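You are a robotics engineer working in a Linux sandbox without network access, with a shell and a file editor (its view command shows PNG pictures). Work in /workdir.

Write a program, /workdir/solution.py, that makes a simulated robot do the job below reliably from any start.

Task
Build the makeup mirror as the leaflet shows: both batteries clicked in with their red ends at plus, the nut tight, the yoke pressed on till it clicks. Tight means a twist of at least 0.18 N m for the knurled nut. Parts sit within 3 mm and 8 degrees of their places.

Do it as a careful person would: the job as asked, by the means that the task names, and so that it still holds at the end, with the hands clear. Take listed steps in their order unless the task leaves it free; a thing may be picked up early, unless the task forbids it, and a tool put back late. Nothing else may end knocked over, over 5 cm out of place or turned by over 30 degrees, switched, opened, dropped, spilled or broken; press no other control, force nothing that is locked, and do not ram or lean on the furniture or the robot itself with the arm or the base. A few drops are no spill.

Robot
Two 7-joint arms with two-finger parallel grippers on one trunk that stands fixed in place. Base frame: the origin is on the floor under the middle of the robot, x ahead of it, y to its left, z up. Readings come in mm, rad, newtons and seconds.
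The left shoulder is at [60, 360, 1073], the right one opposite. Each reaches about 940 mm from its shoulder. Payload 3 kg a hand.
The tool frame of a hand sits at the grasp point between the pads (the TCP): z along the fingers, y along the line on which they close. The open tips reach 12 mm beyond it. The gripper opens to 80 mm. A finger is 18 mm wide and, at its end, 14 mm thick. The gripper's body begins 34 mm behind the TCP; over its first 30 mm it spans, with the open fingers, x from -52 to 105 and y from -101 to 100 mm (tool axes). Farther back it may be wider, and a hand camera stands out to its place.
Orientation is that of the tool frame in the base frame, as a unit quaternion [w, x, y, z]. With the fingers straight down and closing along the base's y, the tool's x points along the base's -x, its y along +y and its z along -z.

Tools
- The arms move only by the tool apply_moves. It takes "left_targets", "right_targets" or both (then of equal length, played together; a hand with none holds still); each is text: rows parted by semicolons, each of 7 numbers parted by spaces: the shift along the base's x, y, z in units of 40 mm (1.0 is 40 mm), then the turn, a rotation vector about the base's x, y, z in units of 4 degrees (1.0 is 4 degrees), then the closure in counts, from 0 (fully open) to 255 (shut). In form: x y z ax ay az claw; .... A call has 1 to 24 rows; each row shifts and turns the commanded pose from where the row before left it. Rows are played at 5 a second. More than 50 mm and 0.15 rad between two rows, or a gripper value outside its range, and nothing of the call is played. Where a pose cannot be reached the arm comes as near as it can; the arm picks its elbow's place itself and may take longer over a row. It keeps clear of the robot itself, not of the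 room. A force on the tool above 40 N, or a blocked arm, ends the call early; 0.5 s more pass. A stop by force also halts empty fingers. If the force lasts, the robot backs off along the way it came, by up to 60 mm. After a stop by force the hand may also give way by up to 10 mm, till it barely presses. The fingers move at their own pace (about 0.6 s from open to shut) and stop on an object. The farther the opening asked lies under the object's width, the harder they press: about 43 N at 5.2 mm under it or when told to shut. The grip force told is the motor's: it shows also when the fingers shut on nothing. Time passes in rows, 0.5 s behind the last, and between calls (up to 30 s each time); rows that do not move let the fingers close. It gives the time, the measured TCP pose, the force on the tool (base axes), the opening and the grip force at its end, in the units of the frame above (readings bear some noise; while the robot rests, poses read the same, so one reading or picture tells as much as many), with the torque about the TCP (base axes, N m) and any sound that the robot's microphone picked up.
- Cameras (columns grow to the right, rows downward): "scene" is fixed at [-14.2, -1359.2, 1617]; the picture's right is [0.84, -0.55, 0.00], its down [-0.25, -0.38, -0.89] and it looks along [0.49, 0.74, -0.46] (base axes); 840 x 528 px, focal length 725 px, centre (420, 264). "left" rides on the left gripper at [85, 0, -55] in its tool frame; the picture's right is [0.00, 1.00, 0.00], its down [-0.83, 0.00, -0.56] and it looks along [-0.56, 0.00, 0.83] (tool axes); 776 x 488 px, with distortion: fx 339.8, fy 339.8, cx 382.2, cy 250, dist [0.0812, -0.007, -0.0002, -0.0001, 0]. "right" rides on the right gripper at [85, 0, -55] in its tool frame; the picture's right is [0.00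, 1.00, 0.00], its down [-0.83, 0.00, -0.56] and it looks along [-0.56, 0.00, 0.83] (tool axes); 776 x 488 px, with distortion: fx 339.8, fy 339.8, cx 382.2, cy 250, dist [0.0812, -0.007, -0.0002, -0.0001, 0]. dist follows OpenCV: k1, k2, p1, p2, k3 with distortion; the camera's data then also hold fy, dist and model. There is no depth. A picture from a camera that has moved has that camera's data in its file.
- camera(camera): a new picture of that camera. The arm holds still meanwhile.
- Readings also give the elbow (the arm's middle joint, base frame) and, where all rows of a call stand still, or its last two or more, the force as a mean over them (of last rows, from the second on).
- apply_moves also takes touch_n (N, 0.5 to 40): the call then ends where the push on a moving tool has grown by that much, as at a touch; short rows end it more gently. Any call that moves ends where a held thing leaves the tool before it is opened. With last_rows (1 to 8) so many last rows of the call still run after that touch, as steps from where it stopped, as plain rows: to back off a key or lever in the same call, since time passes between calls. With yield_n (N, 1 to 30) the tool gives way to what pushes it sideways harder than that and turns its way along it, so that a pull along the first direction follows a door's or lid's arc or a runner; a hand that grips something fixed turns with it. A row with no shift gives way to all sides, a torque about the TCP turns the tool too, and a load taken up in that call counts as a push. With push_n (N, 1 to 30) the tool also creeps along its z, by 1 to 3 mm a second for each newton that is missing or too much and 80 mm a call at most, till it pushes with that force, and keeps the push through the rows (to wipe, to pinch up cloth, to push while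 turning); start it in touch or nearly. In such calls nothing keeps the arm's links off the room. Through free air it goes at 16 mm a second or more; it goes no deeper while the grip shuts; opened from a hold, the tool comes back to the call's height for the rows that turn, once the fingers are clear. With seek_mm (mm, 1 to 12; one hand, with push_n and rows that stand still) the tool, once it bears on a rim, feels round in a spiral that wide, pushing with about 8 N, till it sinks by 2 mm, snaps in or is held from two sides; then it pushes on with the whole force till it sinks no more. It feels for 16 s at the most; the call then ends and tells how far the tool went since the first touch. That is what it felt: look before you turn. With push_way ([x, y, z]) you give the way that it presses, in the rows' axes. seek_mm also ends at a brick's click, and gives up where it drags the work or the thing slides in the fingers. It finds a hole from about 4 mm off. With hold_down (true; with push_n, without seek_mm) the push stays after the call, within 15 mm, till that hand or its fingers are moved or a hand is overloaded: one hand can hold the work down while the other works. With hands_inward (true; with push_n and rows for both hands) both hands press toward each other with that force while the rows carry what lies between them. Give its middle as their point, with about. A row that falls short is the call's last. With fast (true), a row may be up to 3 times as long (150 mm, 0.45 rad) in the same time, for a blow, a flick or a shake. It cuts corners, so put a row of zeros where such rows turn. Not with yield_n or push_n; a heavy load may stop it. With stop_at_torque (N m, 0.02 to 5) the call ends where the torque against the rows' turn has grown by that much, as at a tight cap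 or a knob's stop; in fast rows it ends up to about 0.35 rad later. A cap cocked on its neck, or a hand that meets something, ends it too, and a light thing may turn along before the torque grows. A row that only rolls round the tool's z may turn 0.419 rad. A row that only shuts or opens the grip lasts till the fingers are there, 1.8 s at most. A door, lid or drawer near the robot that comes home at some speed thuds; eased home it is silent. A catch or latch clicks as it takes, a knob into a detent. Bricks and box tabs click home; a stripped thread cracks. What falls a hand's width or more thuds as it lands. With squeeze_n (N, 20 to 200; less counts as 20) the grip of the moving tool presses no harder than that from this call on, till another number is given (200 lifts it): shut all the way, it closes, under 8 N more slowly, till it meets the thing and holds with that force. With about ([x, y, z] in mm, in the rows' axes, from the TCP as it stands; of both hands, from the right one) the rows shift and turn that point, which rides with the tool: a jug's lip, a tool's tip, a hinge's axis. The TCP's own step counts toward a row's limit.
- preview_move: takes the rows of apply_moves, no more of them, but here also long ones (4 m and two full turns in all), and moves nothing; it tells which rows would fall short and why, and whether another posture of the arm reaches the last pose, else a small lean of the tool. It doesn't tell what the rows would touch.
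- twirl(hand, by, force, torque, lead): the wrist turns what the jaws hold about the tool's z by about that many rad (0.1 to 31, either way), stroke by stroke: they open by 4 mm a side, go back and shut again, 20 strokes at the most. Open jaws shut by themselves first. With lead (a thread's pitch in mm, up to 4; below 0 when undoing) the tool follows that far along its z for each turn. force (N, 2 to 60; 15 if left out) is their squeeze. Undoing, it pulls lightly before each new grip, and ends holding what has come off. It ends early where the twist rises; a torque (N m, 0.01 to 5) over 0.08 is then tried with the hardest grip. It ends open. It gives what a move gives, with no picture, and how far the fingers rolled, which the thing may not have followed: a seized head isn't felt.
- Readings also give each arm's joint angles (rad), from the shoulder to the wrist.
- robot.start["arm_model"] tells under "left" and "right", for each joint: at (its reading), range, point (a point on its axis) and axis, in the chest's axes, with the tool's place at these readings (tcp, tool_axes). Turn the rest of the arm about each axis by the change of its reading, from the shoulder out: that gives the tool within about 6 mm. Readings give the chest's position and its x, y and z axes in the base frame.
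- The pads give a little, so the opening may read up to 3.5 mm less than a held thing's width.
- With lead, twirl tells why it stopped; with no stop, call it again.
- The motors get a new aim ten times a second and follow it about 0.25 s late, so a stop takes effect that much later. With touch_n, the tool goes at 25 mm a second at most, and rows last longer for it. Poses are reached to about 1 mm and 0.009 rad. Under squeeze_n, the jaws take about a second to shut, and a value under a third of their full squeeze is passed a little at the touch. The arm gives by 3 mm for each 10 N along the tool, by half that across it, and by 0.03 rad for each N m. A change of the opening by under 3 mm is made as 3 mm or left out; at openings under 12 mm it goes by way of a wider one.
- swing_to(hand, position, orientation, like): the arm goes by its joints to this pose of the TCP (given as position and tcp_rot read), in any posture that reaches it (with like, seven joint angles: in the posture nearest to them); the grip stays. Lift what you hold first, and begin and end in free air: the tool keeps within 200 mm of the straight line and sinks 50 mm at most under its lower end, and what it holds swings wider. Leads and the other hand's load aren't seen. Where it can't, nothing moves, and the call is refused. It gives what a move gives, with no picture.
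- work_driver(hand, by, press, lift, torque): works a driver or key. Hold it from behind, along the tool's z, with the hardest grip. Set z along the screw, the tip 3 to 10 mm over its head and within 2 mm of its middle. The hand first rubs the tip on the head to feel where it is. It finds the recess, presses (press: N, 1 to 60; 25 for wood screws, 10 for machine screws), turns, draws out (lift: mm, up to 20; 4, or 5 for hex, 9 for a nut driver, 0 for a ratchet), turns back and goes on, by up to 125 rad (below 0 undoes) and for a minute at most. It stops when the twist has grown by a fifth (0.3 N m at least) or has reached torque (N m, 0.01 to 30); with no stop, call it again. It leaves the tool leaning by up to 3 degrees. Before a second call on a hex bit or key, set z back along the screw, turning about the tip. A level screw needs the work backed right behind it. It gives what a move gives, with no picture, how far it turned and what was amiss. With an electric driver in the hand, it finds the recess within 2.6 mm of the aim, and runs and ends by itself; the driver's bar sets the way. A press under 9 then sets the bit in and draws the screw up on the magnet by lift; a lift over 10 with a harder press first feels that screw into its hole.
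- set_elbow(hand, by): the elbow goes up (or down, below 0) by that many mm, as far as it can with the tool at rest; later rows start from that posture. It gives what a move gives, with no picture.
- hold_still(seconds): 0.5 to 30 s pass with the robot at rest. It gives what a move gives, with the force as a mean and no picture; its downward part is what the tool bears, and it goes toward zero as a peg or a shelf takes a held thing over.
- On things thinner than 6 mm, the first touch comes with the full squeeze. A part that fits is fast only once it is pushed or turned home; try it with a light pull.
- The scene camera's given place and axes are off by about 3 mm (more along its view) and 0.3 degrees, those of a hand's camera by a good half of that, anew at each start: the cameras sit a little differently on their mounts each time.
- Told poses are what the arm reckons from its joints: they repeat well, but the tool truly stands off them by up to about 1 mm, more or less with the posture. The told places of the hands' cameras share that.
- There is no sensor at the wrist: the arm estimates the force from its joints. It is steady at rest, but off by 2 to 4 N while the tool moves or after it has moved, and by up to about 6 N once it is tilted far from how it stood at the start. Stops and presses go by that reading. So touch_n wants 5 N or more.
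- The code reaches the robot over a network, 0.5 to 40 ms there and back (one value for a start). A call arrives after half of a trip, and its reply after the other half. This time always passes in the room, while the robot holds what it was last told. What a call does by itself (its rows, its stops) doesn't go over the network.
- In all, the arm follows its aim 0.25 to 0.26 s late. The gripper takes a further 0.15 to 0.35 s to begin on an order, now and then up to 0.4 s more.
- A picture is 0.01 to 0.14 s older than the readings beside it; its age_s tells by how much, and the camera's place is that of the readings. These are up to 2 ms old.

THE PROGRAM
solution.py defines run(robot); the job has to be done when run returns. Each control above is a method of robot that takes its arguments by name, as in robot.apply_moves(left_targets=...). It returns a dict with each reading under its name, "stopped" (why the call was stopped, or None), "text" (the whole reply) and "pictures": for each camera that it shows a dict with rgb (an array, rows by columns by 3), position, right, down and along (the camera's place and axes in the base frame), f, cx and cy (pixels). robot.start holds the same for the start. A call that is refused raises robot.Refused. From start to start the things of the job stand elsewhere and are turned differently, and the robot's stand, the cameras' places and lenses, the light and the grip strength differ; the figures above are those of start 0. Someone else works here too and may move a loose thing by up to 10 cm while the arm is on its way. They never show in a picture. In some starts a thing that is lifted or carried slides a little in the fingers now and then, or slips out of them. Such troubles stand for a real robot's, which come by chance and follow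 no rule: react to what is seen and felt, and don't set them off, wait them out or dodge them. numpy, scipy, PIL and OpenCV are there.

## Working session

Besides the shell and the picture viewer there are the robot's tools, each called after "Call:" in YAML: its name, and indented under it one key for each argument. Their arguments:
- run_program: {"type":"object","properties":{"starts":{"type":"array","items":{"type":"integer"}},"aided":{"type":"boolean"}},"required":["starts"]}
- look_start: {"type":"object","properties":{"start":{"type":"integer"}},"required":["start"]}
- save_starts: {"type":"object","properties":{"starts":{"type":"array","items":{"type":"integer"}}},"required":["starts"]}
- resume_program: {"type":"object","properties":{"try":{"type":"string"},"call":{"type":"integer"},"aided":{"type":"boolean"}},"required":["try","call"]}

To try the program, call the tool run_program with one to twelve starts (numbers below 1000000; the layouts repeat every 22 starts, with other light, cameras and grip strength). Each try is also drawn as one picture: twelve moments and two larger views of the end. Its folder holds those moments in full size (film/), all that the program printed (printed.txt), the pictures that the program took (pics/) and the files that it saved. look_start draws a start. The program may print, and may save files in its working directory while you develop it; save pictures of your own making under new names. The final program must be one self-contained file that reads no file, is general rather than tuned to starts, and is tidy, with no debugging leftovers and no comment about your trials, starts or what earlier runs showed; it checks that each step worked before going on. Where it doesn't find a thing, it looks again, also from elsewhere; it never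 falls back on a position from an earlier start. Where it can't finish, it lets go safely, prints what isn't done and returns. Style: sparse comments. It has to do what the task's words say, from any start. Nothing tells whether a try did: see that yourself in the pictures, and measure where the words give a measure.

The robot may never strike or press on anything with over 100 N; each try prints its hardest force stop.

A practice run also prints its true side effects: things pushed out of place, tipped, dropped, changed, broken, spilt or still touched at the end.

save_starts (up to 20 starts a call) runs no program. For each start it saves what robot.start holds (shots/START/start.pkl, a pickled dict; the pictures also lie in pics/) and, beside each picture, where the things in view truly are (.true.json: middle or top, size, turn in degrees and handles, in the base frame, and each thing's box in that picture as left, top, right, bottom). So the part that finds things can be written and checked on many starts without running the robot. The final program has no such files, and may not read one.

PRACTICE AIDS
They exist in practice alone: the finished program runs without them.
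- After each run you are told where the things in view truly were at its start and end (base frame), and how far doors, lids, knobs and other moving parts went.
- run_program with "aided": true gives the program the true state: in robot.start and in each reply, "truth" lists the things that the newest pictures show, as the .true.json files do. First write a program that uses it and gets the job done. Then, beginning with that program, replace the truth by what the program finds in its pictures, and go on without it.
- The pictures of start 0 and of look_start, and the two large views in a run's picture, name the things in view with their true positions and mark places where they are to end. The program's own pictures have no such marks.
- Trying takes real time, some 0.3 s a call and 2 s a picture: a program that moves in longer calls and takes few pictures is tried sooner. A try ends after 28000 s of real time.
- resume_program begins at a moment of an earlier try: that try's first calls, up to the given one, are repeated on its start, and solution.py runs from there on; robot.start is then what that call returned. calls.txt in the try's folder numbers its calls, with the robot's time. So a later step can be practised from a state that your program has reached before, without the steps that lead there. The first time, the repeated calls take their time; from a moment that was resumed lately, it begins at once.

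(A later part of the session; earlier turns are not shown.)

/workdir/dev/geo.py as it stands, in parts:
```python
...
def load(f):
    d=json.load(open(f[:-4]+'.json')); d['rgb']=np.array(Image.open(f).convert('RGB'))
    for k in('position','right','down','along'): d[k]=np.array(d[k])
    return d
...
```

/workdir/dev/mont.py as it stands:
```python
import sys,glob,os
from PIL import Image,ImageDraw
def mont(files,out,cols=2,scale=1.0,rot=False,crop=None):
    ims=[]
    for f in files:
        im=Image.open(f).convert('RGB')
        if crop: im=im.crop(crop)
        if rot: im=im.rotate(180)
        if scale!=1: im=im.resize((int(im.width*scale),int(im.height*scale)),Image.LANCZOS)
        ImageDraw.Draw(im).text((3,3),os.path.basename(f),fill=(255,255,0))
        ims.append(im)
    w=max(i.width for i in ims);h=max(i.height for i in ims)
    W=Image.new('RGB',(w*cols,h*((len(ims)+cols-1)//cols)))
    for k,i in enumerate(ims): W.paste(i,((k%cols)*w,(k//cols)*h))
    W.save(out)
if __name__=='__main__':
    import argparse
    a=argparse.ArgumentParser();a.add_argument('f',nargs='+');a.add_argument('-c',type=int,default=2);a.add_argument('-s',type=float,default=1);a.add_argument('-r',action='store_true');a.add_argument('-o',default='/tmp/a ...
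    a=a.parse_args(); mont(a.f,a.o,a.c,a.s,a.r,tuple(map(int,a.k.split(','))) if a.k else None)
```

Call:
run_program:
  starts: [0,1,2,3,4,5,6,7,8,9,10]
  aided: true

```text
start 0: the program ran to its end; ended at 9 s after 8 calls; force stops 0; side effects: none; picture: runs/013_start0/film.png
truly, at the start (base frame, mm): mirror base middle [769.0, -129.0, 794.0], turned 3.0 degrees; battery cover middle [863.0, 87.0, 759.0], turned 119.0 degrees; column middle [647.0, -167.0, 752.0], turned -60.0 degrees; mirror head middle [913.0, -521.0, 813.0], turned -76.0 degrees; battery middle [648.0, 5.0, 755.0], turned -93.0 degrees; battery middle [692.0, 3.0, 755.0], turned 87.0 degrees; knurled nut middle [702.0, 102.0, 746.0], turned 33.0 degrees; yoke middle [637.0, -433.0, 797.0], turned -58.0 degrees; battery rest middle [670.0, 4.0, 746.0], turned -93.0 degrees; yoke rest middle [637.0, -433.0, 752.0], turned -58.0 degrees
truly, at the end (base frame, mm): mirror base middle [769.0, -129.0, 794.0], turned 3.0 degrees; battery cover middle [863.0, 87.0, 759.0], turned 119.0 degrees; column middle [647.0, -167.0, 752.0], turned -60.0 degrees; mirror head middle [913.0, -521.0, 813.0], turned -76.0 degrees; battery middle [648.0, 5.0, 755.0], turned -93.0 degrees; battery middle [692.0, 3.0, 755.0], turned 87.0 degrees; knurled nut middle [702.0, 102.0, 746.0], turned 33.0 degrees; yoke middle [637.0, -433.0, 797.0], turned -58.0 degrees; yoke rest middle [637.0, -433.0, 752.0], turned -58.0 degrees
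[1]   mv l t1 4 (559.6 149.8 1029.8) y0 e (-0.4 -0.2 -0.2) 0.2 F (-0.9 0.1 -0.6) Tz 0.04 w80.1  
   model bend 70 roll -20 dist 525 true (13.2 7.6 8.5 113.4 3.4 70.1 20.4) (176.9 319.8 1374.9)
[3]   mv l t4 8 (480.4 331.1 1080.8) y-0 e (0.4 1.1 0.8) 0.2 F (1.0 -0.7 0.2) Tz 0.06 w80.1  
   model bend 68 roll -4 dist 416 true (4.7 -19.3 -0.8 136.7 0.1 67.7 3.8) (34.0 363.0 1398.8)
[5]   mv r t6 7 (559.9 -129.7 1029.0) y-0 e (-0.1 0.3 -1.0) 0.2 F (-2.6 -0.4 0.2) Tz -0.02 w80.1  
   model bend 71 roll 21 dist 534 true (12.0 9.2 11.7 111.4 3.3 70.7 22.4) (184.1 -315.9 1372.0)
[7]   mv r t8 11 (559.8 -461.6 1030.5) y0 e (-0.2 -1.6 0.5) 0.3 F (-1.5 2.3 -1.0) Tz 0.12 w80.1  
   model bend 69 roll -10 dist 498 true (-6.0 2.5 -4.7 119.7 -2.1 69.5 -9.9) (154.9 -377.0 1385.0)

start 1: the program ran to its end; ended at 10 s after 8 calls; force stops 0; side effects: none; picture: runs/013_start1/film.png
truly, at the start (base frame, mm): mirror base middle [669.0, -235.0, 794.0], turned -49.0 degrees; battery cover middle [739.0, -45.0, 759.0], turned 89.0 degrees; column middle [512.0, -134.0, 752.0], turned 14.0 degrees; mirror head middle [798.0, -518.0, 813.0], turned -57.0 degrees; battery middle [575.0, -55.0, 755.0], turned -98.0 degrees; battery middle [619.0, -61.0, 755.0], turned 82.0 degrees; knurled nut middle [547.0, 40.0, 746.0], turned -175.0 degrees; yoke middle [644.0, -562.0, 797.0], turned -73.0 degrees; mirror rest middle [798.0, -518.0, 779.0], turned -57.0 degrees; yoke rest middle [644.0, -562.0, 752.0], turned -73.0 degrees; battery rest middle [597.0, -58.0, 746.0], turned -98.0 degrees
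truly, at the end (base frame, mm): mirror base middle [669.0, -235.0, 794.0], turned -49.0 degrees; battery cover middle [739.0, -45.0, 759.0], turned 89.0 degrees; column middle [512.0, -134.0, 752.0], turned 14.0 degrees; mirror head middle [798.0, -518.0, 813.0], turned -57.0 degrees; battery middle [575.0, -55.0, 755.0], turned -98.0 degrees; battery middle [619.0, -61.0, 755.0], turned 82.0 degrees; knurled nut middle [547.0, 40.0, 746.0], turned -175.0 degrees; yoke middle [644.0, -562.0, 797.0], turned -73.0 degrees; yoke rest middle [644.0, -562.0, 752.0], turned -73.0 degrees; mirror rest middle [798.0, -518.0, 779.0], turned -57.0 degrees
[1]   mv l t2 8 (560.4 149.9 1030.1) y-0 e (0.4 -0.1 0.1) 0.1 F (0.0 0.4 0.6) Tz -0.12 w80.1  
   model bend 71 roll -19 dist 527 true (16.7 7.7 4.8 113.0 4.0 70.5 19.8) (177.1 318.1 1374.9)
[3]   mv l t4 8 (479.3 330.2 1079.0) y0 e (-0.7 0.2 -1.0) 0.2 F (0.8 -1.7 -1.0) Tz -0.03 w80.1  
   model bend 68 roll -4 dist 414 true (8.0 -19.4 -3.8 137.1 -0.9 67.3 4.9) (32.9 368.8 1398.2)
[5]   mv r t7 9 (559.7 -129.8 1029.8) y-0 e (-0.3 0.2 -0.2) 0.3 F (1.8 0.9 -0.6) Tz 0.16 w80.1  
   model bend 71 roll 21 dist 533 true (15.3 8.9 8.4 111.6 3.4 70.6 22.3) (182.1 -314.1 1372.9)
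[7]   mv r t10 11 (560.3 -460.5 1030.1) y0 e (0.3 -0.5 0.1) 0.3 F (2.0 1.2 -0.7) Tz 0.20 w80.1  
   model bend 70 roll -10 dist 500 true (-3.0 2.8 -7.8 119.2 -1.7 70.0 -10.2) (157.1 -376.2 1385.0)

start 2: the program ran to its end; ended at 9 s after 8 calls; force stops 0; side effects: none; picture: runs/013_start2/film.png
truly, at the start (base frame, mm): mirror base middle [740.0, -76.0, 794.0], turned -114.0 degrees; battery cover middle [643.0, 217.0, 759.0], turned 168.0 degrees; column middle [597.0, -88.0, 752.0], turned -48.0 degrees; mirror head middle [770.0, -533.0, 813.0], turned -81.0 degrees; battery middle [485.0, 14.0, 755.0], turned -94.0 degrees; battery middle [529.0, 10.0, 755.0], turned 86.0 degrees; knurled nut middle [756.0, 86.0, 746.0], turned 45.0 degrees; yoke middle [582.0, -342.0, 797.0], turned -100.0 degrees; yoke rest middle [582.0, -342.0, 752.0], turned -100.0 degrees; mirror rest middle [770.0, -533.0, 779.0], turned -81.0 degrees; battery rest middle [507.0, 12.0, 746.0], turned -94.0 degrees
truly, at the end (base frame, mm): mirror base middle [740.0, -76.0, 794.0], turned -114.0 degrees; battery cover middle [643.0, 217.0, 759.0], turned 168.0 degrees; column middle [597.0, -88.0, 752.0], turned -48.0 degrees; mirror head middle [770.0, -533.0, 813.0], turned -81.0 degrees; battery middle [485.0, 14.0, 755.0], turned -94.0 degrees; battery middle [529.0, 10.0, 755.0], turned 86.0 degrees; knurled nut middle [756.0, 86.0, 746.0], turned 45.0 degrees; yoke middle [582.0, -342.0, 797.0], turned -100.0 degrees; yoke rest middle [582.0, -342.0, 752.0], turned -100.0 degrees; mirror rest middle [770.0, -533.0, 779.0], turned -81.0 degrees
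[1]   mv l t2 6 (560.0 149.8 1029.1) y0 e (0.0 -0.2 -0.9) 0.2 F (-1.0 -1.1 1.0) Tz -0.10 w79.9  
   model bend 70 roll -20 dist 526 true (10.0 7.8 11.9 113.3 2.9 70.2 20.8) (178.0 321.9 1375.0)
[3]   mv l t4 8 (479.7 330.2 1080.9) y-0 e (-0.3 0.2 0.9) 0.4 F (0.5 -0.7 1.7) Tz -0.10 w79.9  
   model bend 68 roll -3 dist 416 true (1.6 -19.5 2.0 136.9 1.2 67.7 2.9) (31.9 358.0 1397.9)
[5]   mv r t6 6 (559.8 -129.5 1029.8) y-0 e (-0.2 0.5 -0.2) 0.1 F (-0.7 -0.4 0.9) Tz -0.02 w79.9  
   model bend 71 roll 21 dist 533 true (13.5 9.1 10.2 111.5 3.5 70.6 22.2) (183.0 -315.0 1372.0)
[7]   mv r t9 11 (560.3 -460.2 1030.1) y0 e (0.3 -0.2 0.1) 0.2 F (0.9 -0.2 0.4) Tz 0.16 w79.9  
   model bend 70 roll -10 dist 499 true (-4.6 2.8 -6.0 119.3 -2.2 69.9 -9.8) (156.0 -376.1 1385.0)

start 3: the program ran to its end; ended at 9 s after 8 calls; force stops 0; side effects: none; picture: runs/013_start3/film.png
truly, at the start (base frame, mm): mirror base middle [674.0, -212.0, 794.0], turned -101.0 degrees; battery cover middle [723.0, 16.0, 759.0], turned -101.0 degrees; column middle [566.0, -121.0, 752.0], turned 26.0 degrees; mirror head middle [774.0, -492.0, 813.0], turned -81.0 degrees; battery middle [552.0, -18.0, 755.0], turned -90.0 degrees; battery middle [596.0, -18.0, 755.0], turned 90.0 degrees; knurled nut middle [590.0, 173.0, 746.0], turned -120.0 degrees; yoke middle [596.0, -417.0, 797.0], turned -103.0 degrees; yoke rest middle [596.0, -417.0, 752.0], turned -103.0 degrees; mirror rest middle [774.0, -492.0, 779.0], turned -81.0 degrees; battery rest middle [574.0, -18.0, 746.0], turned -90.0 degrees
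truly, at the end (base frame, mm): mirror base middle [674.0, -212.0, 794.0], turned -101.0 degrees; battery cover middle [723.0, 16.0, 759.0], turned -101.0 degrees; column middle [566.0, -121.0, 752.0], turned 26.0 degrees; mirror head middle [774.0, -492.0, 813.0], turned -81.0 degrees; battery middle [552.0, -18.0, 755.0], turned -90.0 degrees; battery middle [596.0, -18.0, 755.0], turned 90.0 degrees; knurled nut middle [590.0, 173.0, 746.0], turned -120.0 degrees; yoke middle [596.0, -417.0, 797.0], turned -103.0 degrees; yoke rest middle [596.0, -417.0, 752.0], turned -103.0 degrees; mirror rest middle [774.0, -492.0, 779.0], turned -81.0 degrees
[1]   mv l t2 5 (560.0 149.8 1030.4) y-0 e (0.0 -0.2 0.4) 0.2 F (-1.7 1.5 0.3) Tz 0.07 w80.1  
   model bend 71 roll -19 dist 527 true (16.9 7.6 4.7 113.1 4.0 70.5 19.7) (175.9 318.0 1374.9)
[3]   mv l t4 8 (480.0 329.9 1079.9) y0 e (0.0 -0.1 -0.1) 0.2 F (1.0 0.1 -0.4) Tz -0.06 w80.1  
   model bend 68 roll -4 dist 416 true (8.3 -19.4 -4.0 136.9 -1.1 67.5 5.1) (34.1 370.1 1398.0)
[5]   mv r t6 8 (559.7 -129.7 1030.2) y0 e (-0.3 0.3 0.2) 0.2 F (1.2 -0.4 0.1) Tz -0.07 w80.1  
   model bend 71 roll 21 dist 534 true (12.5 9.1 11.3 111.4 3.3 70.7 22.3) (183.2 -315.9 1371.9)
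[7]   mv r t8 11 (560.1 -460.7 1030.9) y0 e (0.1 -0.7 0.9) 0.3 F (0.2 2.4 -0.5) Tz -0.03 w80.1  
   model bend 70 roll -10 dist 500 true (-5.6 2.7 -5.2 119.4 -1.9 69.8 -10.0) (155.8 -376.9 1384.9)

start 4: the program ran to its end; ended at 8 s after 8 calls; force stops 0; side effects: none; picture: runs/013_start4/film.png
truly, at the start (base frame, mm): mirror base middle [767.0, -266.0, 794.0], turned -167.0 degrees; battery cover middle [770.0, 29.0, 759.0], turned -105.0 degrees; column middle [610.0, -154.0, 752.0], turned -73.0 degrees; mirror head middle [787.0, -490.0, 813.0], turned -59.0 degrees; battery middle [578.0, 15.0, 755.0], turned -103.0 degrees; battery middle [621.0, 5.0, 755.0], turned 77.0 degrees; knurled nut middle [738.0, 306.0, 746.0], turned -164.0 degrees; yoke middle [613.0, -415.0, 797.0], turned -116.0 degrees; battery rest middle [600.0, 10.0, 746.0], turned -103.0 degrees; yoke rest middle [613.0, -415.0, 752.0], turned -116.0 degrees
truly, at the end (base frame, mm): mirror base middle [767.0, -266.0, 794.0], turned -167.0 degrees; battery cover middle [770.0, 29.0, 759.0], turned -105.0 degrees; column middle [610.0, -154.0, 752.0], turned -73.0 degrees; mirror head middle [787.0, -490.0, 813.0], turned -59.0 degrees; battery middle [578.0, 15.0, 755.0], turned -103.0 degrees; battery middle [621.0, 5.0, 755.0], turned 77.0 degrees; knurled nut middle [738.0, 306.0, 746.0], turned -164.0 degrees; yoke middle [613.0, -415.0, 797.0], turned -116.0 degrees; yoke rest middle [613.0, -415.0, 752.0], turned -116.0 degrees; mirror rest middle [787.0, -490.0, 779.0], turned -59.0 degrees
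[1]   mv l t1 4 (559.6 150.3 1030.4) y-0 e (-0.4 0.3 0.4) 0.3 F (1.1 0.3 1.6) Tz 0.01 w80.0  
   model bend 70 roll -19 dist 525 true (18.1 7.5 3.4 113.3 4.1 70.3 19.6) (174.9 317.1 1375.9)
[3]   mv l t4 8 (480.0 330.2 1079.9) y0 e (0.0 0.2 -0.1) 0.2 F (1.1 0.8 0.3) Tz -0.03 w80.0  
   model bend 68 roll -4 dist 415 true (9.4 -19.4 -5.1 136.9 -1.3 67.6 5.3) (34.0 372.2 1398.0)
[5]   mv r t6 7 (559.8 -129.4 1029.6) y-0 e (-0.2 0.6 -0.4) 0.3 F (0.1 -3.0 -2.4) Tz -0.03 w80.0  
   model bend 71 roll 21 dist 534 true (10.9 9.2 13.1 111.4 2.5 70.7 22.9) (183.9 -316.9 1371.9)
[7]   mv r t8 11 (560.2 -460.3 1029.7) y0 e (0.2 -0.3 -0.3) 0.5 F (0.9 -2.2 0.4) Tz -0.04 w80.0  
   model bend 70 roll -10 dist 499 true (-7.2 2.8 -3.5 119.3 -1.7 69.8 -10.3) (155.9 -376.9 1384.9)

start 5: the program ran to its end; ended at 9 s after 8 calls; force stops 0; side effects: none; picture: runs/013_start5/film.png
truly, at the start (base frame, mm): mirror base middle [666.0, -227.0, 794.0], turned -177.0 degrees; battery cover middle [837.0, -140.0, 759.0], turned -176.0 degrees; column middle [763.0, -1.0, 752.0], turned 67.0 degrees; mirror head middle [953.0, -515.0, 813.0], turned -89.0 degrees; battery middle [596.0, -61.0, 755.0], turned -86.0 degrees; battery middle [640.0, -57.0, 755.0], turned 94.0 degrees; knurled nut middle [753.0, 88.0, 746.0], turned -50.0 degrees; yoke middle [733.0, -456.0, 797.0], turned -106.0 degrees; yoke rest middle [733.0, -456.0, 752.0], turned -106.0 degrees; battery rest middle [618.0, -59.0, 746.0], turned -86.0 degrees
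truly, at the end (base frame, mm): mirror base middle [666.0, -227.0, 794.0], turned -177.0 degrees; battery cover middle [837.0, -140.0, 759.0], turned -176.0 degrees; column middle [763.0, -1.0, 752.0], turned 67.0 degrees; mirror head middle [953.0, -515.0, 813.0], turned -89.0 degrees; battery middle [596.0, -61.0, 755.0], turned -86.0 degrees; battery middle [640.0, -57.0, 755.0], turned 94.0 degrees; knurled nut middle [753.0, 88.0, 746.0], turned -50.0 degrees; yoke middle [733.0, -456.0, 797.0], turned -106.0 degrees; yoke rest middle [733.0, -456.0, 752.0], turned -106.0 degrees
[1]   mv l t1 4 (559.8 149.3 1030.5) y0 e (-0.2 -0.7 0.5) 0.2 F (-1.0 0.1 0.9) Tz 0.11 w80.0  
   model bend 71 roll -20 dist 527 true (36.8 8.0 -16.0 112.9 6.7 71.0 17.8) (171.9 304.8 1375.1)
[3]   mv l t4 8 (493.8 298.1 1068.8) y-0 e (13.8 -31.9 -11.2) 1.4 F (0.2 -1.2 0.0) Tz 0.09 w80.0  ['the left forearm leant on something, up to 24 N', 'stopped in row 8 (left hand): the arm was blocked; the commanded pose is now the measured one']
   model bend 67 roll -7 dist 429 true (23.1 -15.6 -14.5 134.2 -2.8 67.0 10.2) (61.0 382.0 1399.1)
[5]   mv r t6 9 (559.3 -128.6 1031.0) y0 e (-0.7 1.4 1.0) 0.2 F (0.8 0.8 -1.5) Tz -0.08 w80.0  
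   model bend 71 roll 21 dist 534 true (14.1 8.9 9.7 111.5 3.4 70.7 22.4) (182.0 -315.0 1372.8)
[7]   mv r t9 11 (560.3 -460.8 1030.1) y0 e (0.3 -0.8 0.1) 0.4 F (-0.6 1.4 0.2) Tz -0.07 w80.0  
   model bend 70 roll -10 dist 500 true (-4.1 2.9 -6.6 119.1 -1.8 70.1 -10.1) (156.9 -377.2 1383.9)

start 6: the program ran to its end; ended at 9 s after 8 calls; force stops 0; side effects: none; picture: runs/013_start6/film.png
truly, at the start (base frame, mm): mirror base middle [791.0, -170.0, 794.0], turned 149.0 degrees; battery cover middle [853.0, 37.0, 759.0], turned 128.0 degrees; column middle [664.0, 167.0, 752.0], turned -121.0 degrees; mirror head middle [960.0, -403.0, 813.0], turned -62.0 degrees; battery middle [620.0, 74.0, 755.0], turned -82.0 degrees; battery middle [664.0, 81.0, 755.0], turned 98.0 degrees; knurled nut middle [654.0, 258.0, 746.0], turned -157.0 degrees; yoke middle [625.0, -434.0, 797.0], turned -86.0 degrees; battery rest middle [642.0, 78.0, 746.0], turned -82.0 degrees
truly, at the end (base frame, mm): mirror base middle [791.0, -170.0, 794.0], turned 149.0 degrees; battery cover middle [853.0, 37.0, 759.0], turned 128.0 degrees; column middle [664.0, 167.0, 752.0], turned -121.0 degrees; mirror head middle [960.0, -403.0, 813.0], turned -62.0 degrees; battery middle [620.0, 74.0, 755.0], turned -82.0 degrees; battery middle [664.0, 81.0, 755.0], turned 98.0 degrees; knurled nut middle [654.0, 258.0, 746.0], turned -157.0 degrees; yoke middle [625.0, -434.0, 797.0], turned -86.0 degrees; yoke rest middle [625.0, -434.0, 752.0], turned -86.0 degrees; battery rest middle [642.0, 78.0, 746.0], turned -82.0 degrees
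[1]   mv l t2 7 (559.5 150.3 1030.2) y0 e (-0.5 0.3 0.2) 0.4 F (-0.5 0.5 1.1) Tz -0.10 w79.9  
   model bend 71 roll -20 dist 527 true (11.7 7.8 10.1 113.1 3.1 70.7 20.7) (178.1 321.1 1375.1)
[3]   mv l t4 8 (480.5 330.7 1079.6) y-0 e (0.5 0.7 -0.4) 0.4 F (-1.2 -1.1 1.1) Tz -0.08 w79.9  
   model bend 67 roll -3 dist 415 true (3.3 -19.3 0.5 137.0 0.9 67.3 3.0) (32.9 360.9 1397.9)
[5]   mv r t6 5 (559.6 -129.8 1029.3) y-0 e (-0.4 0.2 -0.7) 0.1 F (-0.3 -0.3 0.8) Tz 0.09 w79.9  
   model bend 71 roll 21 dist 533 true (16.5 9.0 7.1 111.6 3.9 70.6 22.0) (182.0 -312.9 1372.1)
[7]   mv r t9 11 (559.8 -460.3 1030.9) y-0 e (-0.2 -0.3 0.9) 0.1 F (1.0 0.5 1.2) Tz 0.07 w79.9  
   model bend 70 roll -10 dist 499 true (-1.8 2.6 -8.9 119.5 -1.9 69.7 -9.9) (155.0 -376.0 1384.9)

start 7: the program ran to its end; ended at 8 s after 8 calls; force stops 0; side effects: none; picture: runs/013_start7/film.png
truly, at the start (base frame, mm): mirror base middle [783.0, -191.0, 794.0], turned -130.0 degrees; battery cover middle [680.0, 264.0, 759.0], turned 67.0 degrees; column middle [785.0, 50.0, 752.0], turned 140.0 degrees; mirror head middle [837.0, -406.0, 813.0], turned -69.0 degrees; battery middle [663.0, 19.0, 755.0], turned -53.0 degrees; battery middle [698.0, 45.0, 755.0], turned 127.0 degrees; knurled nut middle [548.0, 128.0, 746.0], turned 151.0 degrees; yoke middle [582.0, -273.0, 797.0], turned -78.0 degrees; yoke rest middle [582.0, -273.0, 752.0], turned -78.0 degrees; battery rest middle [680.0, 32.0, 746.0], turned -53.0 degrees; mirror leaflet middle [967.0, 179.0, 873.0], turned -100.0 degrees
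truly, at the end (base frame, mm): mirror base middle [783.0, -191.0, 794.0], turned -130.0 degrees; battery cover middle [680.0, 264.0, 759.0], turned 67.0 degrees; column middle [785.0, 50.0, 752.0], turned 140.0 degrees; mirror head middle [837.0, -406.0, 813.0], turned -69.0 degrees; battery middle [663.0, 19.0, 755.0], turned -53.0 degrees; battery middle [698.0, 45.0, 755.0], turned 127.0 degrees; knurled nut middle [548.0, 128.0, 746.0], turned 151.0 degrees; yoke middle [582.0, -273.0, 797.0], turned -78.0 degrees; yoke rest middle [582.0, -273.0, 752.0], turned -78.0 degrees; mirror rest middle [837.0, -406.0, 779.0], turned -69.0 degrees
[1]   mv l t2 6 (559.8 149.5 1029.1) y0 e (-0.2 -0.5 -0.9) 0.4 F (-1.1 1.0 1.9) Tz 0.05 w80.1  
   model bend 70 roll -20 dist 526 true (12.4 7.7 9.3 113.4 3.5 70.1 20.5) (176.9 321.0 1374.8)
[3]   mv l t4 8 (480.0 330.6 1080.6) y-0 e (0.0 0.6 0.6) 0.3 F (-0.8 1.0 0.8) Tz 0.05 w80.1  
   model bend 68 roll -4 dist 416 true (4.0 -19.3 0.0 136.8 0.3 67.8 3.6) (32.9 362.1 1399.1)
[5]   mv r t6 6 (559.7 -129.5 1030.2) y-0 e (-0.3 0.5 0.2) 0.3 F (-0.3 -0.8 0.7) Tz -0.10 w80.1  
   model bend 71 roll 21 dist 533 true (9.9 9.0 14.0 111.6 3.0 70.5 22.8) (183.1 -318.0 1372.0)
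[7]   mv r t8 11 (559.5 -460.6 1030.0) y0 e (-0.5 -0.6 0.0) 0.4 F (-0.8 -0.3 -0.4) Tz -0.12 w80.1  
   model bend 69 roll -10 dist 498 true (-7.9 2.5 -2.7 119.7 -2.3 69.5 -9.9) (155.0 -377.2 1385.1)

start 8: the program ran to its end; ended at 8 s after 8 calls; force stops 0; side effects: none; picture: runs/013_start8/film.png
truly, at the start (base frame, mm): mirror base middle [692.0, -198.0, 794.0], turned 173.0 degrees; battery cover middle [755.0, 148.0, 759.0], turned 139.0 degrees; column middle [738.0, -12.0, 752.0], turned -43.0 degrees; mirror head middle [838.0, -478.0, 813.0], turned -123.0 degrees; battery middle [527.0, 0.0, 755.0], turned -106.0 degrees; battery middle [570.0, -12.0, 755.0], turned 74.0 degrees; knurled nut middle [677.0, 328.0, 746.0], turned 160.0 degrees; yoke middle [633.0, -388.0, 797.0], turned -59.0 degrees; yoke rest middle [633.0, -388.0, 752.0], turned -59.0 degrees; battery rest middle [548.0, -6.0, 746.0], turned -106.0 degrees; mirror rest middle [838.0, -478.0, 779.0], turned -123.0 degrees
truly, at the end (base frame, mm): mirror base middle [692.0, -198.0, 794.0], turned 173.0 degrees; battery cover middle [755.0, 148.0, 759.0], turned 139.0 degrees; column middle [738.0, -12.0, 752.0], turned -43.0 degrees; mirror head middle [838.0, -478.0, 813.0], turned -123.0 degrees; battery middle [527.0, 0.0, 755.0], turned -106.0 degrees; battery middle [570.0, -12.0, 755.0], turned 74.0 degrees; knurled nut middle [677.0, 328.0, 746.0], turned 160.0 degrees; yoke middle [633.0, -388.0, 797.0], turned -59.0 degrees; yoke rest middle [633.0, -388.0, 752.0], turned -59.0 degrees; mirror rest middle [838.0, -478.0, 779.0], turned -123.0 degrees
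[1]   mv l t1 4 (559.9 150.5 1030.3) y0 e (-0.1 0.5 0.3) 0.4 F (-0.3 0.6 1.4) Tz 0.08 w80.0  
   model bend 71 roll -20 dist 528 true (16.3 7.8 5.2 112.9 3.9 70.9 20.1) (177.0 317.9 1375.1)
[3]   mv l t4 8 (479.2 329.8 1079.7) y-0 e (-0.8 -0.2 -0.3) 0.4 F (0.2 0.2 0.2) Tz -0.11 w80.0  
   model bend 67 roll -3 dist 414 true (7.7 -19.6 -3.6 137.2 -0.6 67.2 4.5) (33.1 368.9 1398.0)
[5]   mv r t5 6 (560.5 -130.2 1029.0) y-0 e (0.5 -0.2 -1.0) 0.2 F (0.4 -0.4 -1.2) Tz -0.07 w80.0  
   model bend 71 roll 21 dist 534 true (12.4 9.1 11.3 111.5 3.3 70.6 22.4) (184.2 -315.8 1372.0)
[7]   mv r t8 11 (559.2 -459.8 1030.4) y-0 e (-0.8 0.2 0.4) 0.0 F (-0.6 0.6 -1.7) Tz -0.24 w80.0  
   model bend 70 roll -10 dist 498 true (-5.5 2.5 -5.1 119.6 -2.1 69.7 -9.7) (154.8 -376.9 1385.0)

start 9: the program ran to its end; ended at 9 s after 8 calls; force stops 0; side effects: none; picture: runs/013_start9/film.png
truly, at the start (base frame, mm): mirror base middle [770.0, 76.0, 794.0], turned -2.0 degrees; battery cover middle [753.0, 308.0, 759.0], turned -115.0 degrees; column middle [672.0, -52.0, 752.0], turned -177.0 degrees; mirror head middle [730.0, -387.0, 813.0], turned -94.0 degrees; battery middle [555.0, 45.0, 755.0], turned -78.0 degrees; battery middle [598.0, 54.0, 755.0], turned 102.0 degrees; knurled nut middle [594.0, 299.0, 746.0], turned 47.0 degrees; yoke middle [586.0, -416.0, 797.0], turned -89.0 degrees; battery rest middle [576.0, 50.0, 746.0], turned -78.0 degrees
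truly, at the end (base frame, mm): mirror base middle [770.0, 76.0, 794.0], turned -2.0 degrees; battery cover middle [753.0, 308.0, 759.0], turned -115.0 degrees; column middle [672.0, -52.0, 752.0], turned -177.0 degrees; mirror head middle [730.0, -387.0, 813.0], turned -94.0 degrees; battery middle [555.0, 45.0, 755.0], turned -78.0 degrees; battery middle [598.0, 54.0, 755.0], turned 102.0 degrees; knurled nut middle [594.0, 299.0, 746.0], turned 47.0 degrees; yoke middle [586.0, -416.0, 797.0], turned -89.0 degrees; yoke rest middle [586.0, -416.0, 752.0], turned -89.0 degrees; mirror rest middle [730.0, -387.0, 779.0], turned -94.0 degrees; battery rest middle [576.0, 50.0, 746.0], turned -78.0 degrees
[1]   mv l t2 8 (560.1 150.3 1029.8) y-0 e (0.1 0.3 -0.2) 0.2 F (0.1 1.6 1.2) Tz 0.13 w80.0  
   model bend 71 roll -20 dist 526 true (8.4 7.8 13.6 113.2 2.6 70.4 20.8) (178.2 323.0 1375.2)
[3]   mv l t4 8 (480.0 330.2 1080.1) y-0 e (0.0 0.2 0.1) 0.3 F (0.7 0.4 0.7) Tz -0.01 w80.0  
   model bend 68 roll -3 dist 415 true (0.0 -19.5 3.5 137.0 1.8 67.4 2.5) (31.8 355.0 1397.7)
[5]   mv r t6 5 (559.6 -129.5 1029.8) y-0 e (-0.4 0.5 -0.2) 0.1 F (0.5 0.9 -0.5) Tz 0.05 w80.0  
   model bend 71 roll 21 dist 533 true (15.3 9.0 8.3 111.5 3.8 70.6 22.0) (181.9 -314.1 1371.9)
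[7]   mv r t9 11 (560.1 -460.5 1029.7) y0 e (0.1 -0.5 -0.3) 0.1 F (-1.5 1.9 -1.2) Tz 0.06 w80.0  
   model bend 70 roll -9 dist 498 true (-2.9 2.7 -7.8 119.5 -2.0 69.7 -9.8) (156.1 -375.9 1385.1)

start 10: the program ran to its end; ended at 8 s after 8 calls; force stops 0; side effects: none; picture: runs/013_start10/film.png
truly, at the start (base frame, mm): mirror base middle [738.0, -209.0, 794.0], turned 2.0 degrees; battery cover middle [781.0, 86.0, 759.0], turned 95.0 degrees; column middle [643.0, -235.0, 752.0], turned 101.0 degrees; mirror head middle [847.0, -400.0, 813.0], turned -98.0 degrees; battery middle [571.0, 15.0, 755.0], turned -94.0 degrees; battery middle [615.0, 12.0, 755.0], turned 86.0 degrees; knurled nut middle [667.0, 197.0, 746.0], turned 63.0 degrees; yoke middle [610.0, -363.0, 797.0], turned -118.0 degrees; battery rest middle [593.0, 14.0, 746.0], turned -94.0 degrees; yoke rest middle [610.0, -363.0, 752.0], turned -118.0 degrees
truly, at the end (base frame, mm): mirror base middle [738.0, -209.0, 794.0], turned 2.0 degrees; battery cover middle [781.0, 86.0, 759.0], turned 95.0 degrees; column middle [643.0, -235.0, 752.0], turned 101.0 degrees; mirror head middle [847.0, -400.0, 813.0], turned -98.0 degrees; battery middle [571.0, 15.0, 755.0], turned -94.0 degrees; battery middle [615.0, 12.0, 755.0], turned 86.0 degrees; knurled nut middle [667.0, 197.0, 746.0], turned 63.0 degrees; yoke middle [610.0, -363.0, 797.0], turned -118.0 degrees; yoke rest middle [610.0, -363.0, 752.0], turned -118.0 degrees; mirror rest middle [847.0, -400.0, 779.0], turned -98.0 degrees
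[1]   mv l t1 4 (559.4 150.0 1030.0) y-0 e (-0.6 0.0 0.0) 0.4 F (0.3 -0.3 -1.3) Tz 0.00 w80.0  
   model bend 71 roll -19 dist 526 true (19.2 7.6 2.2 113.1 4.5 70.6 19.3) (176.0 315.9 1375.0)
[3]   mv l t4 8 (480.3 330.3 1080.0) y0 e (0.3 0.3 0.0) 0.4 F (1.5 -0.4 -2.8) Tz 0.03 w80.0  
   model bend 68 roll -4 dist 415 true (10.5 -19.5 -6.1 136.9 -1.9 67.4 5.9) (34.1 373.9 1398.0)
[5]   mv r t5 6 (559.5 -130.1 1029.2) y0 e (-0.5 -0.1 -0.8) 0.3 F (0.4 0.0 -0.4) Tz 0.07 w80.0  
   model bend 71 roll 21 dist 534 true (10.6 9.3 13.3 111.4 2.8 70.8 22.6) (184.0 -317.1 1372.0)
[7]   mv r t8 11 (560.4 -461.3 1031.2) y0 e (0.4 -1.3 1.2) 0.1 F (0.8 1.2 -0.7) Tz 0.06 w80.0  
   model bend 70 roll -10 dist 500 true (-7.4 2.7 -3.3 119.2 -2.2 69.9 -9.8) (156.0 -377.0 1384.9)
```

```bash
cd /workdir; ls runs/013_start5/film runs/013_start5/pics; python3 dev/mont.py -c 2 -o /tmp/a.png runs/013_start5/pics/000_scene.png $(ls runs/013_start5/film/*.png | sed -n '6p;12p') runs/013_start5/pics/004_left.png; python3 - <<'E'
import pickle
d=pickle.load(open('/workdir/shots/5/start.pkl','rb')); print(d['arm_model']['left']); print(d['text'][:1500])
E
```

```text
runs/013_start5/film:
00_0s.png
01_0s.png
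02_0s.png
03_6s.png
04_6s.png
05_6s.png
06_6s.png
07_6s.png
08_6s.png
09_9s.png
10_9s.png
11_9s.png

runs/013_start5/pics:
000_left.json
000_left.png
000_right.json
000_right.png
000_scene.json
000_scene.png
002_left.json
002_left.png
004_left.json
004_left.png
007_right.json
007_right.png
009_right.json
009_right.png
{'at': [0.64787, -0.06213, -0.29531, 2.0937, -0.02129, 1.10671, 0.36181], 'range': [[-2.86234, 2.86234], [-1.72788, 1.72788], [-2.86234, 2.86234], [0.10472, 3.03687], [-2.86234, 2.86234], [-0.57596, 3.12414], [-3.64774, 2.07694]], 'point': [[60.0, 360.0, 0.0], [60.0, 360.0, 0.0], [44.4, 371.8, 315.4], [121.7, 343.4, 320.3], [478.0, 210.2, 222.5], [478.0, 210.2, 222.5], [560.4, 179.1, 115.5]], 'axis': [[0.0, 0.0, -1.0], [0.6035, 0.7974, 0.0], [0.0495, -0.0375, -0.9981], [0.3458, 0.9382, -0.0181], [-0.8366, 0.3169, 0.4469], [0.3547, 0.935, 0.0009], [-0.001, -0.0006, 1.0]], 'slides': [False, False, False, False, False, False, False], 'tcp': [560.5, 179.2, 15.5], 'tool_axes': [[-1.0, 0.0007, -0.001], [0.0007, 1.0, 0.0006], [0.001, 0.0006, -1.0]]}
time_s: 0.0
left_position: [560.7, 179.4, 1088.5]
left_tcp_rot: [0.001, 0.0, 1.0, 0.0]
left_ft_force: [0.0, 0.0, 0.0]
left_wrist_torque: [0.0, 0.0, 0.0]
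left_grip_width: 80.0
left_finger_force: 0.1
left_joint angles: [0.648, -0.063, -0.295, 2.094, -0.021, 1.107, 0.361]
left_elbow: [122.0, 342.9, 1393.1]
right_position: [694.8, -360.4, 1088.4]
right_tcp_rot: [0.001, 0.003, 1.0, 0.003]
right_ft_force: [0.0, 0.0, 0.0]
right_wrist_torque: [0.0, 0.0, 0.0]
right_grip_width: 80.0
right_finger_force: 0.1
right_joint angles: [0.009, 0.251, -0.012, 1.691, 0.009, 1.196, -0.002]
right_elbow: [219.2, -359.9, 1358.0]
chest position: [0.1, 0.1, 1073.0]
chest axes: [[1.0, 0.0, 0.0], [0.0, 1.0, 0.0], [0.0, 0.0, 1.0]]
```

View /tmp/a.png

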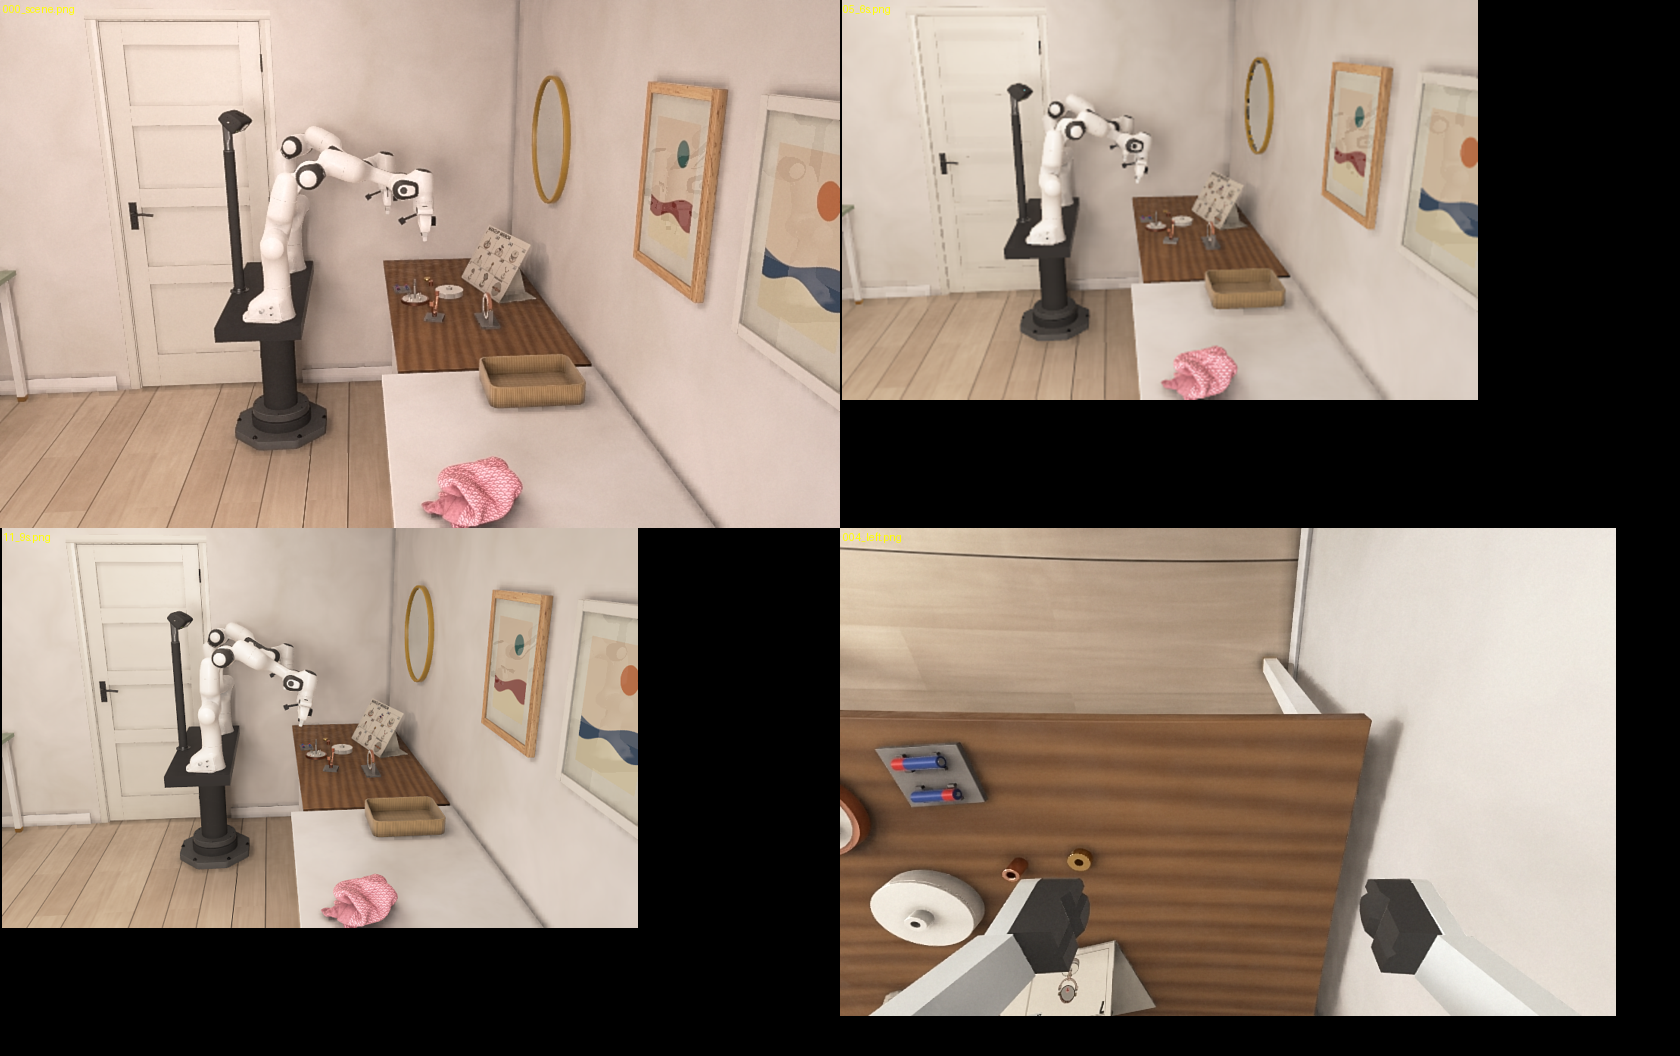

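```bash
cd /workdir; python3 dev/mont.py -c 5 -s 0.4 -o /tmp/a.png $(for s in $(seq 0 21); do echo shots/$s/pics/000_scene.png; done); python3 - <<'E'
import pickle
for s in range(22):
    d=pickle.load(open(f'/workdir/shots/{s}/start.pkl','rb')); print(s,d['left_position'],d['left_elbow'],d['left_joint angles'][:3],d['right_position'])
E
```

```text
0 [616.3, 176.7, 1062.2] [175.1, 326.0, 1376.9] [0.206, 0.12, 0.117] [444.9, -256.2, 1091.4]
1 [407.8, 45.9, 1112.5] [42.0, 345.1, 1399.2] [0.452, -0.278, 0.26] [694.5, -359.5, 979.5]
2 [470.3, 229.5, 1132.4] [10.1, 355.1, 1396.0] [0.141, -0.401, 0.147] [584.6, -284.4, 1042.6]
3 [539.7, 161.5, 1129.4] [98.8, 341.2, 1396.9] [0.304, -0.124, 0.084] [585.9, -341.2, 1069.8]
4 [544.5, 114.9, 1064.7] [132.2, 324.1, 1390.0] [0.368, -0.007, 0.099] [510.5, -291.6, 1070.8]
5 [560.7, 179.4, 1088.5] [122.0, 342.9, 1393.1] [0.648, -0.063, -0.295] [694.8, -360.4, 1088.4]
6 [585.1, 333.0, 1082.4] [119.1, 357.0, 1394.1] [0.04, -0.073, 0.012] [512.5, -170.3, 1123.7]
7 [622.0, 272.0, 1072.3] [161.0, 345.1, 1383.0] [0.099, 0.063, 0.056] [502.4, -243.8, 1124.3]
8 [503.1, 175.4, 1040.0] [84.8, 343.9, 1397.8] [0.291, -0.166, 0.099] [585.0, -267.5, 1057.4]
9 [534.7, 326.0, 1121.8] [60.9, 354.0, 1399.9] [-0.002, -0.251, 0.068] [573.9, -152.3, 1132.0]
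10 [532.0, 93.7, 1027.9] [140.0, 316.0, 1386.1] [0.417, 0.03, 0.098] [488.7, -231.9, 1117.9]
11 [619.5, 237.2, 1122.2] [154.2, 340.0, 1385.0] [0.133, 0.044, 0.086] [624.8, -242.5, 1080.9]
12 [462.4, 222.8, 1125.3] [6.1, 355.2, 1395.0] [0.154, -0.415, 0.155] [523.4, -304.0, 1033.6]
13 [471.9, 301.0, 1096.9] [6.0, 357.0, 1395.1] [0.061, -0.421, 0.075] [658.2, -175.8, 1076.8]
14 [653.3, 176.3, 1072.4] [204.2, 320.2, 1363.0] [0.232, 0.22, 0.075] [554.1, -345.9, 1095.2]
15 [576.3, 197.1, 1034.6] [145.2, 333.8, 1387.0] [0.215, 0.019, 0.093] [527.1, -202.6, 1120.2]
16 [598.3, 177.1, 1122.8] [147.2, 331.0, 1386.0] [0.229, 0.03, 0.099] [510.8, -275.8, 1101.1]
17 [567.9, 264.3, 1103.9] [104.0, 348.0, 1395.9] [0.093, -0.115, 0.091] [657.0, -203.7, 1083.5]
18 [573.2, 166.4, 1044.3] [146.0, 329.0, 1385.9] [0.234, 0.03, 0.127] [483.8, -266.6, 1061.9]
19 [613.6, 224.9, 1126.6] [149.7, 339.1, 1386.0] [0.14, 0.031, 0.101] [643.4, -201.5, 1100.2]
20 [520.4, 224.4, 1090.5] [69.9, 348.0, 1399.0] [0.148, -0.218, 0.131] [583.3, -272.9, 1032.7]
21 [628.0, 243.3, 1043.4] [178.0, 337.9, 1376.9] [0.126, 0.12, 0.08] [541.0, -191.5, 1094.9]
```

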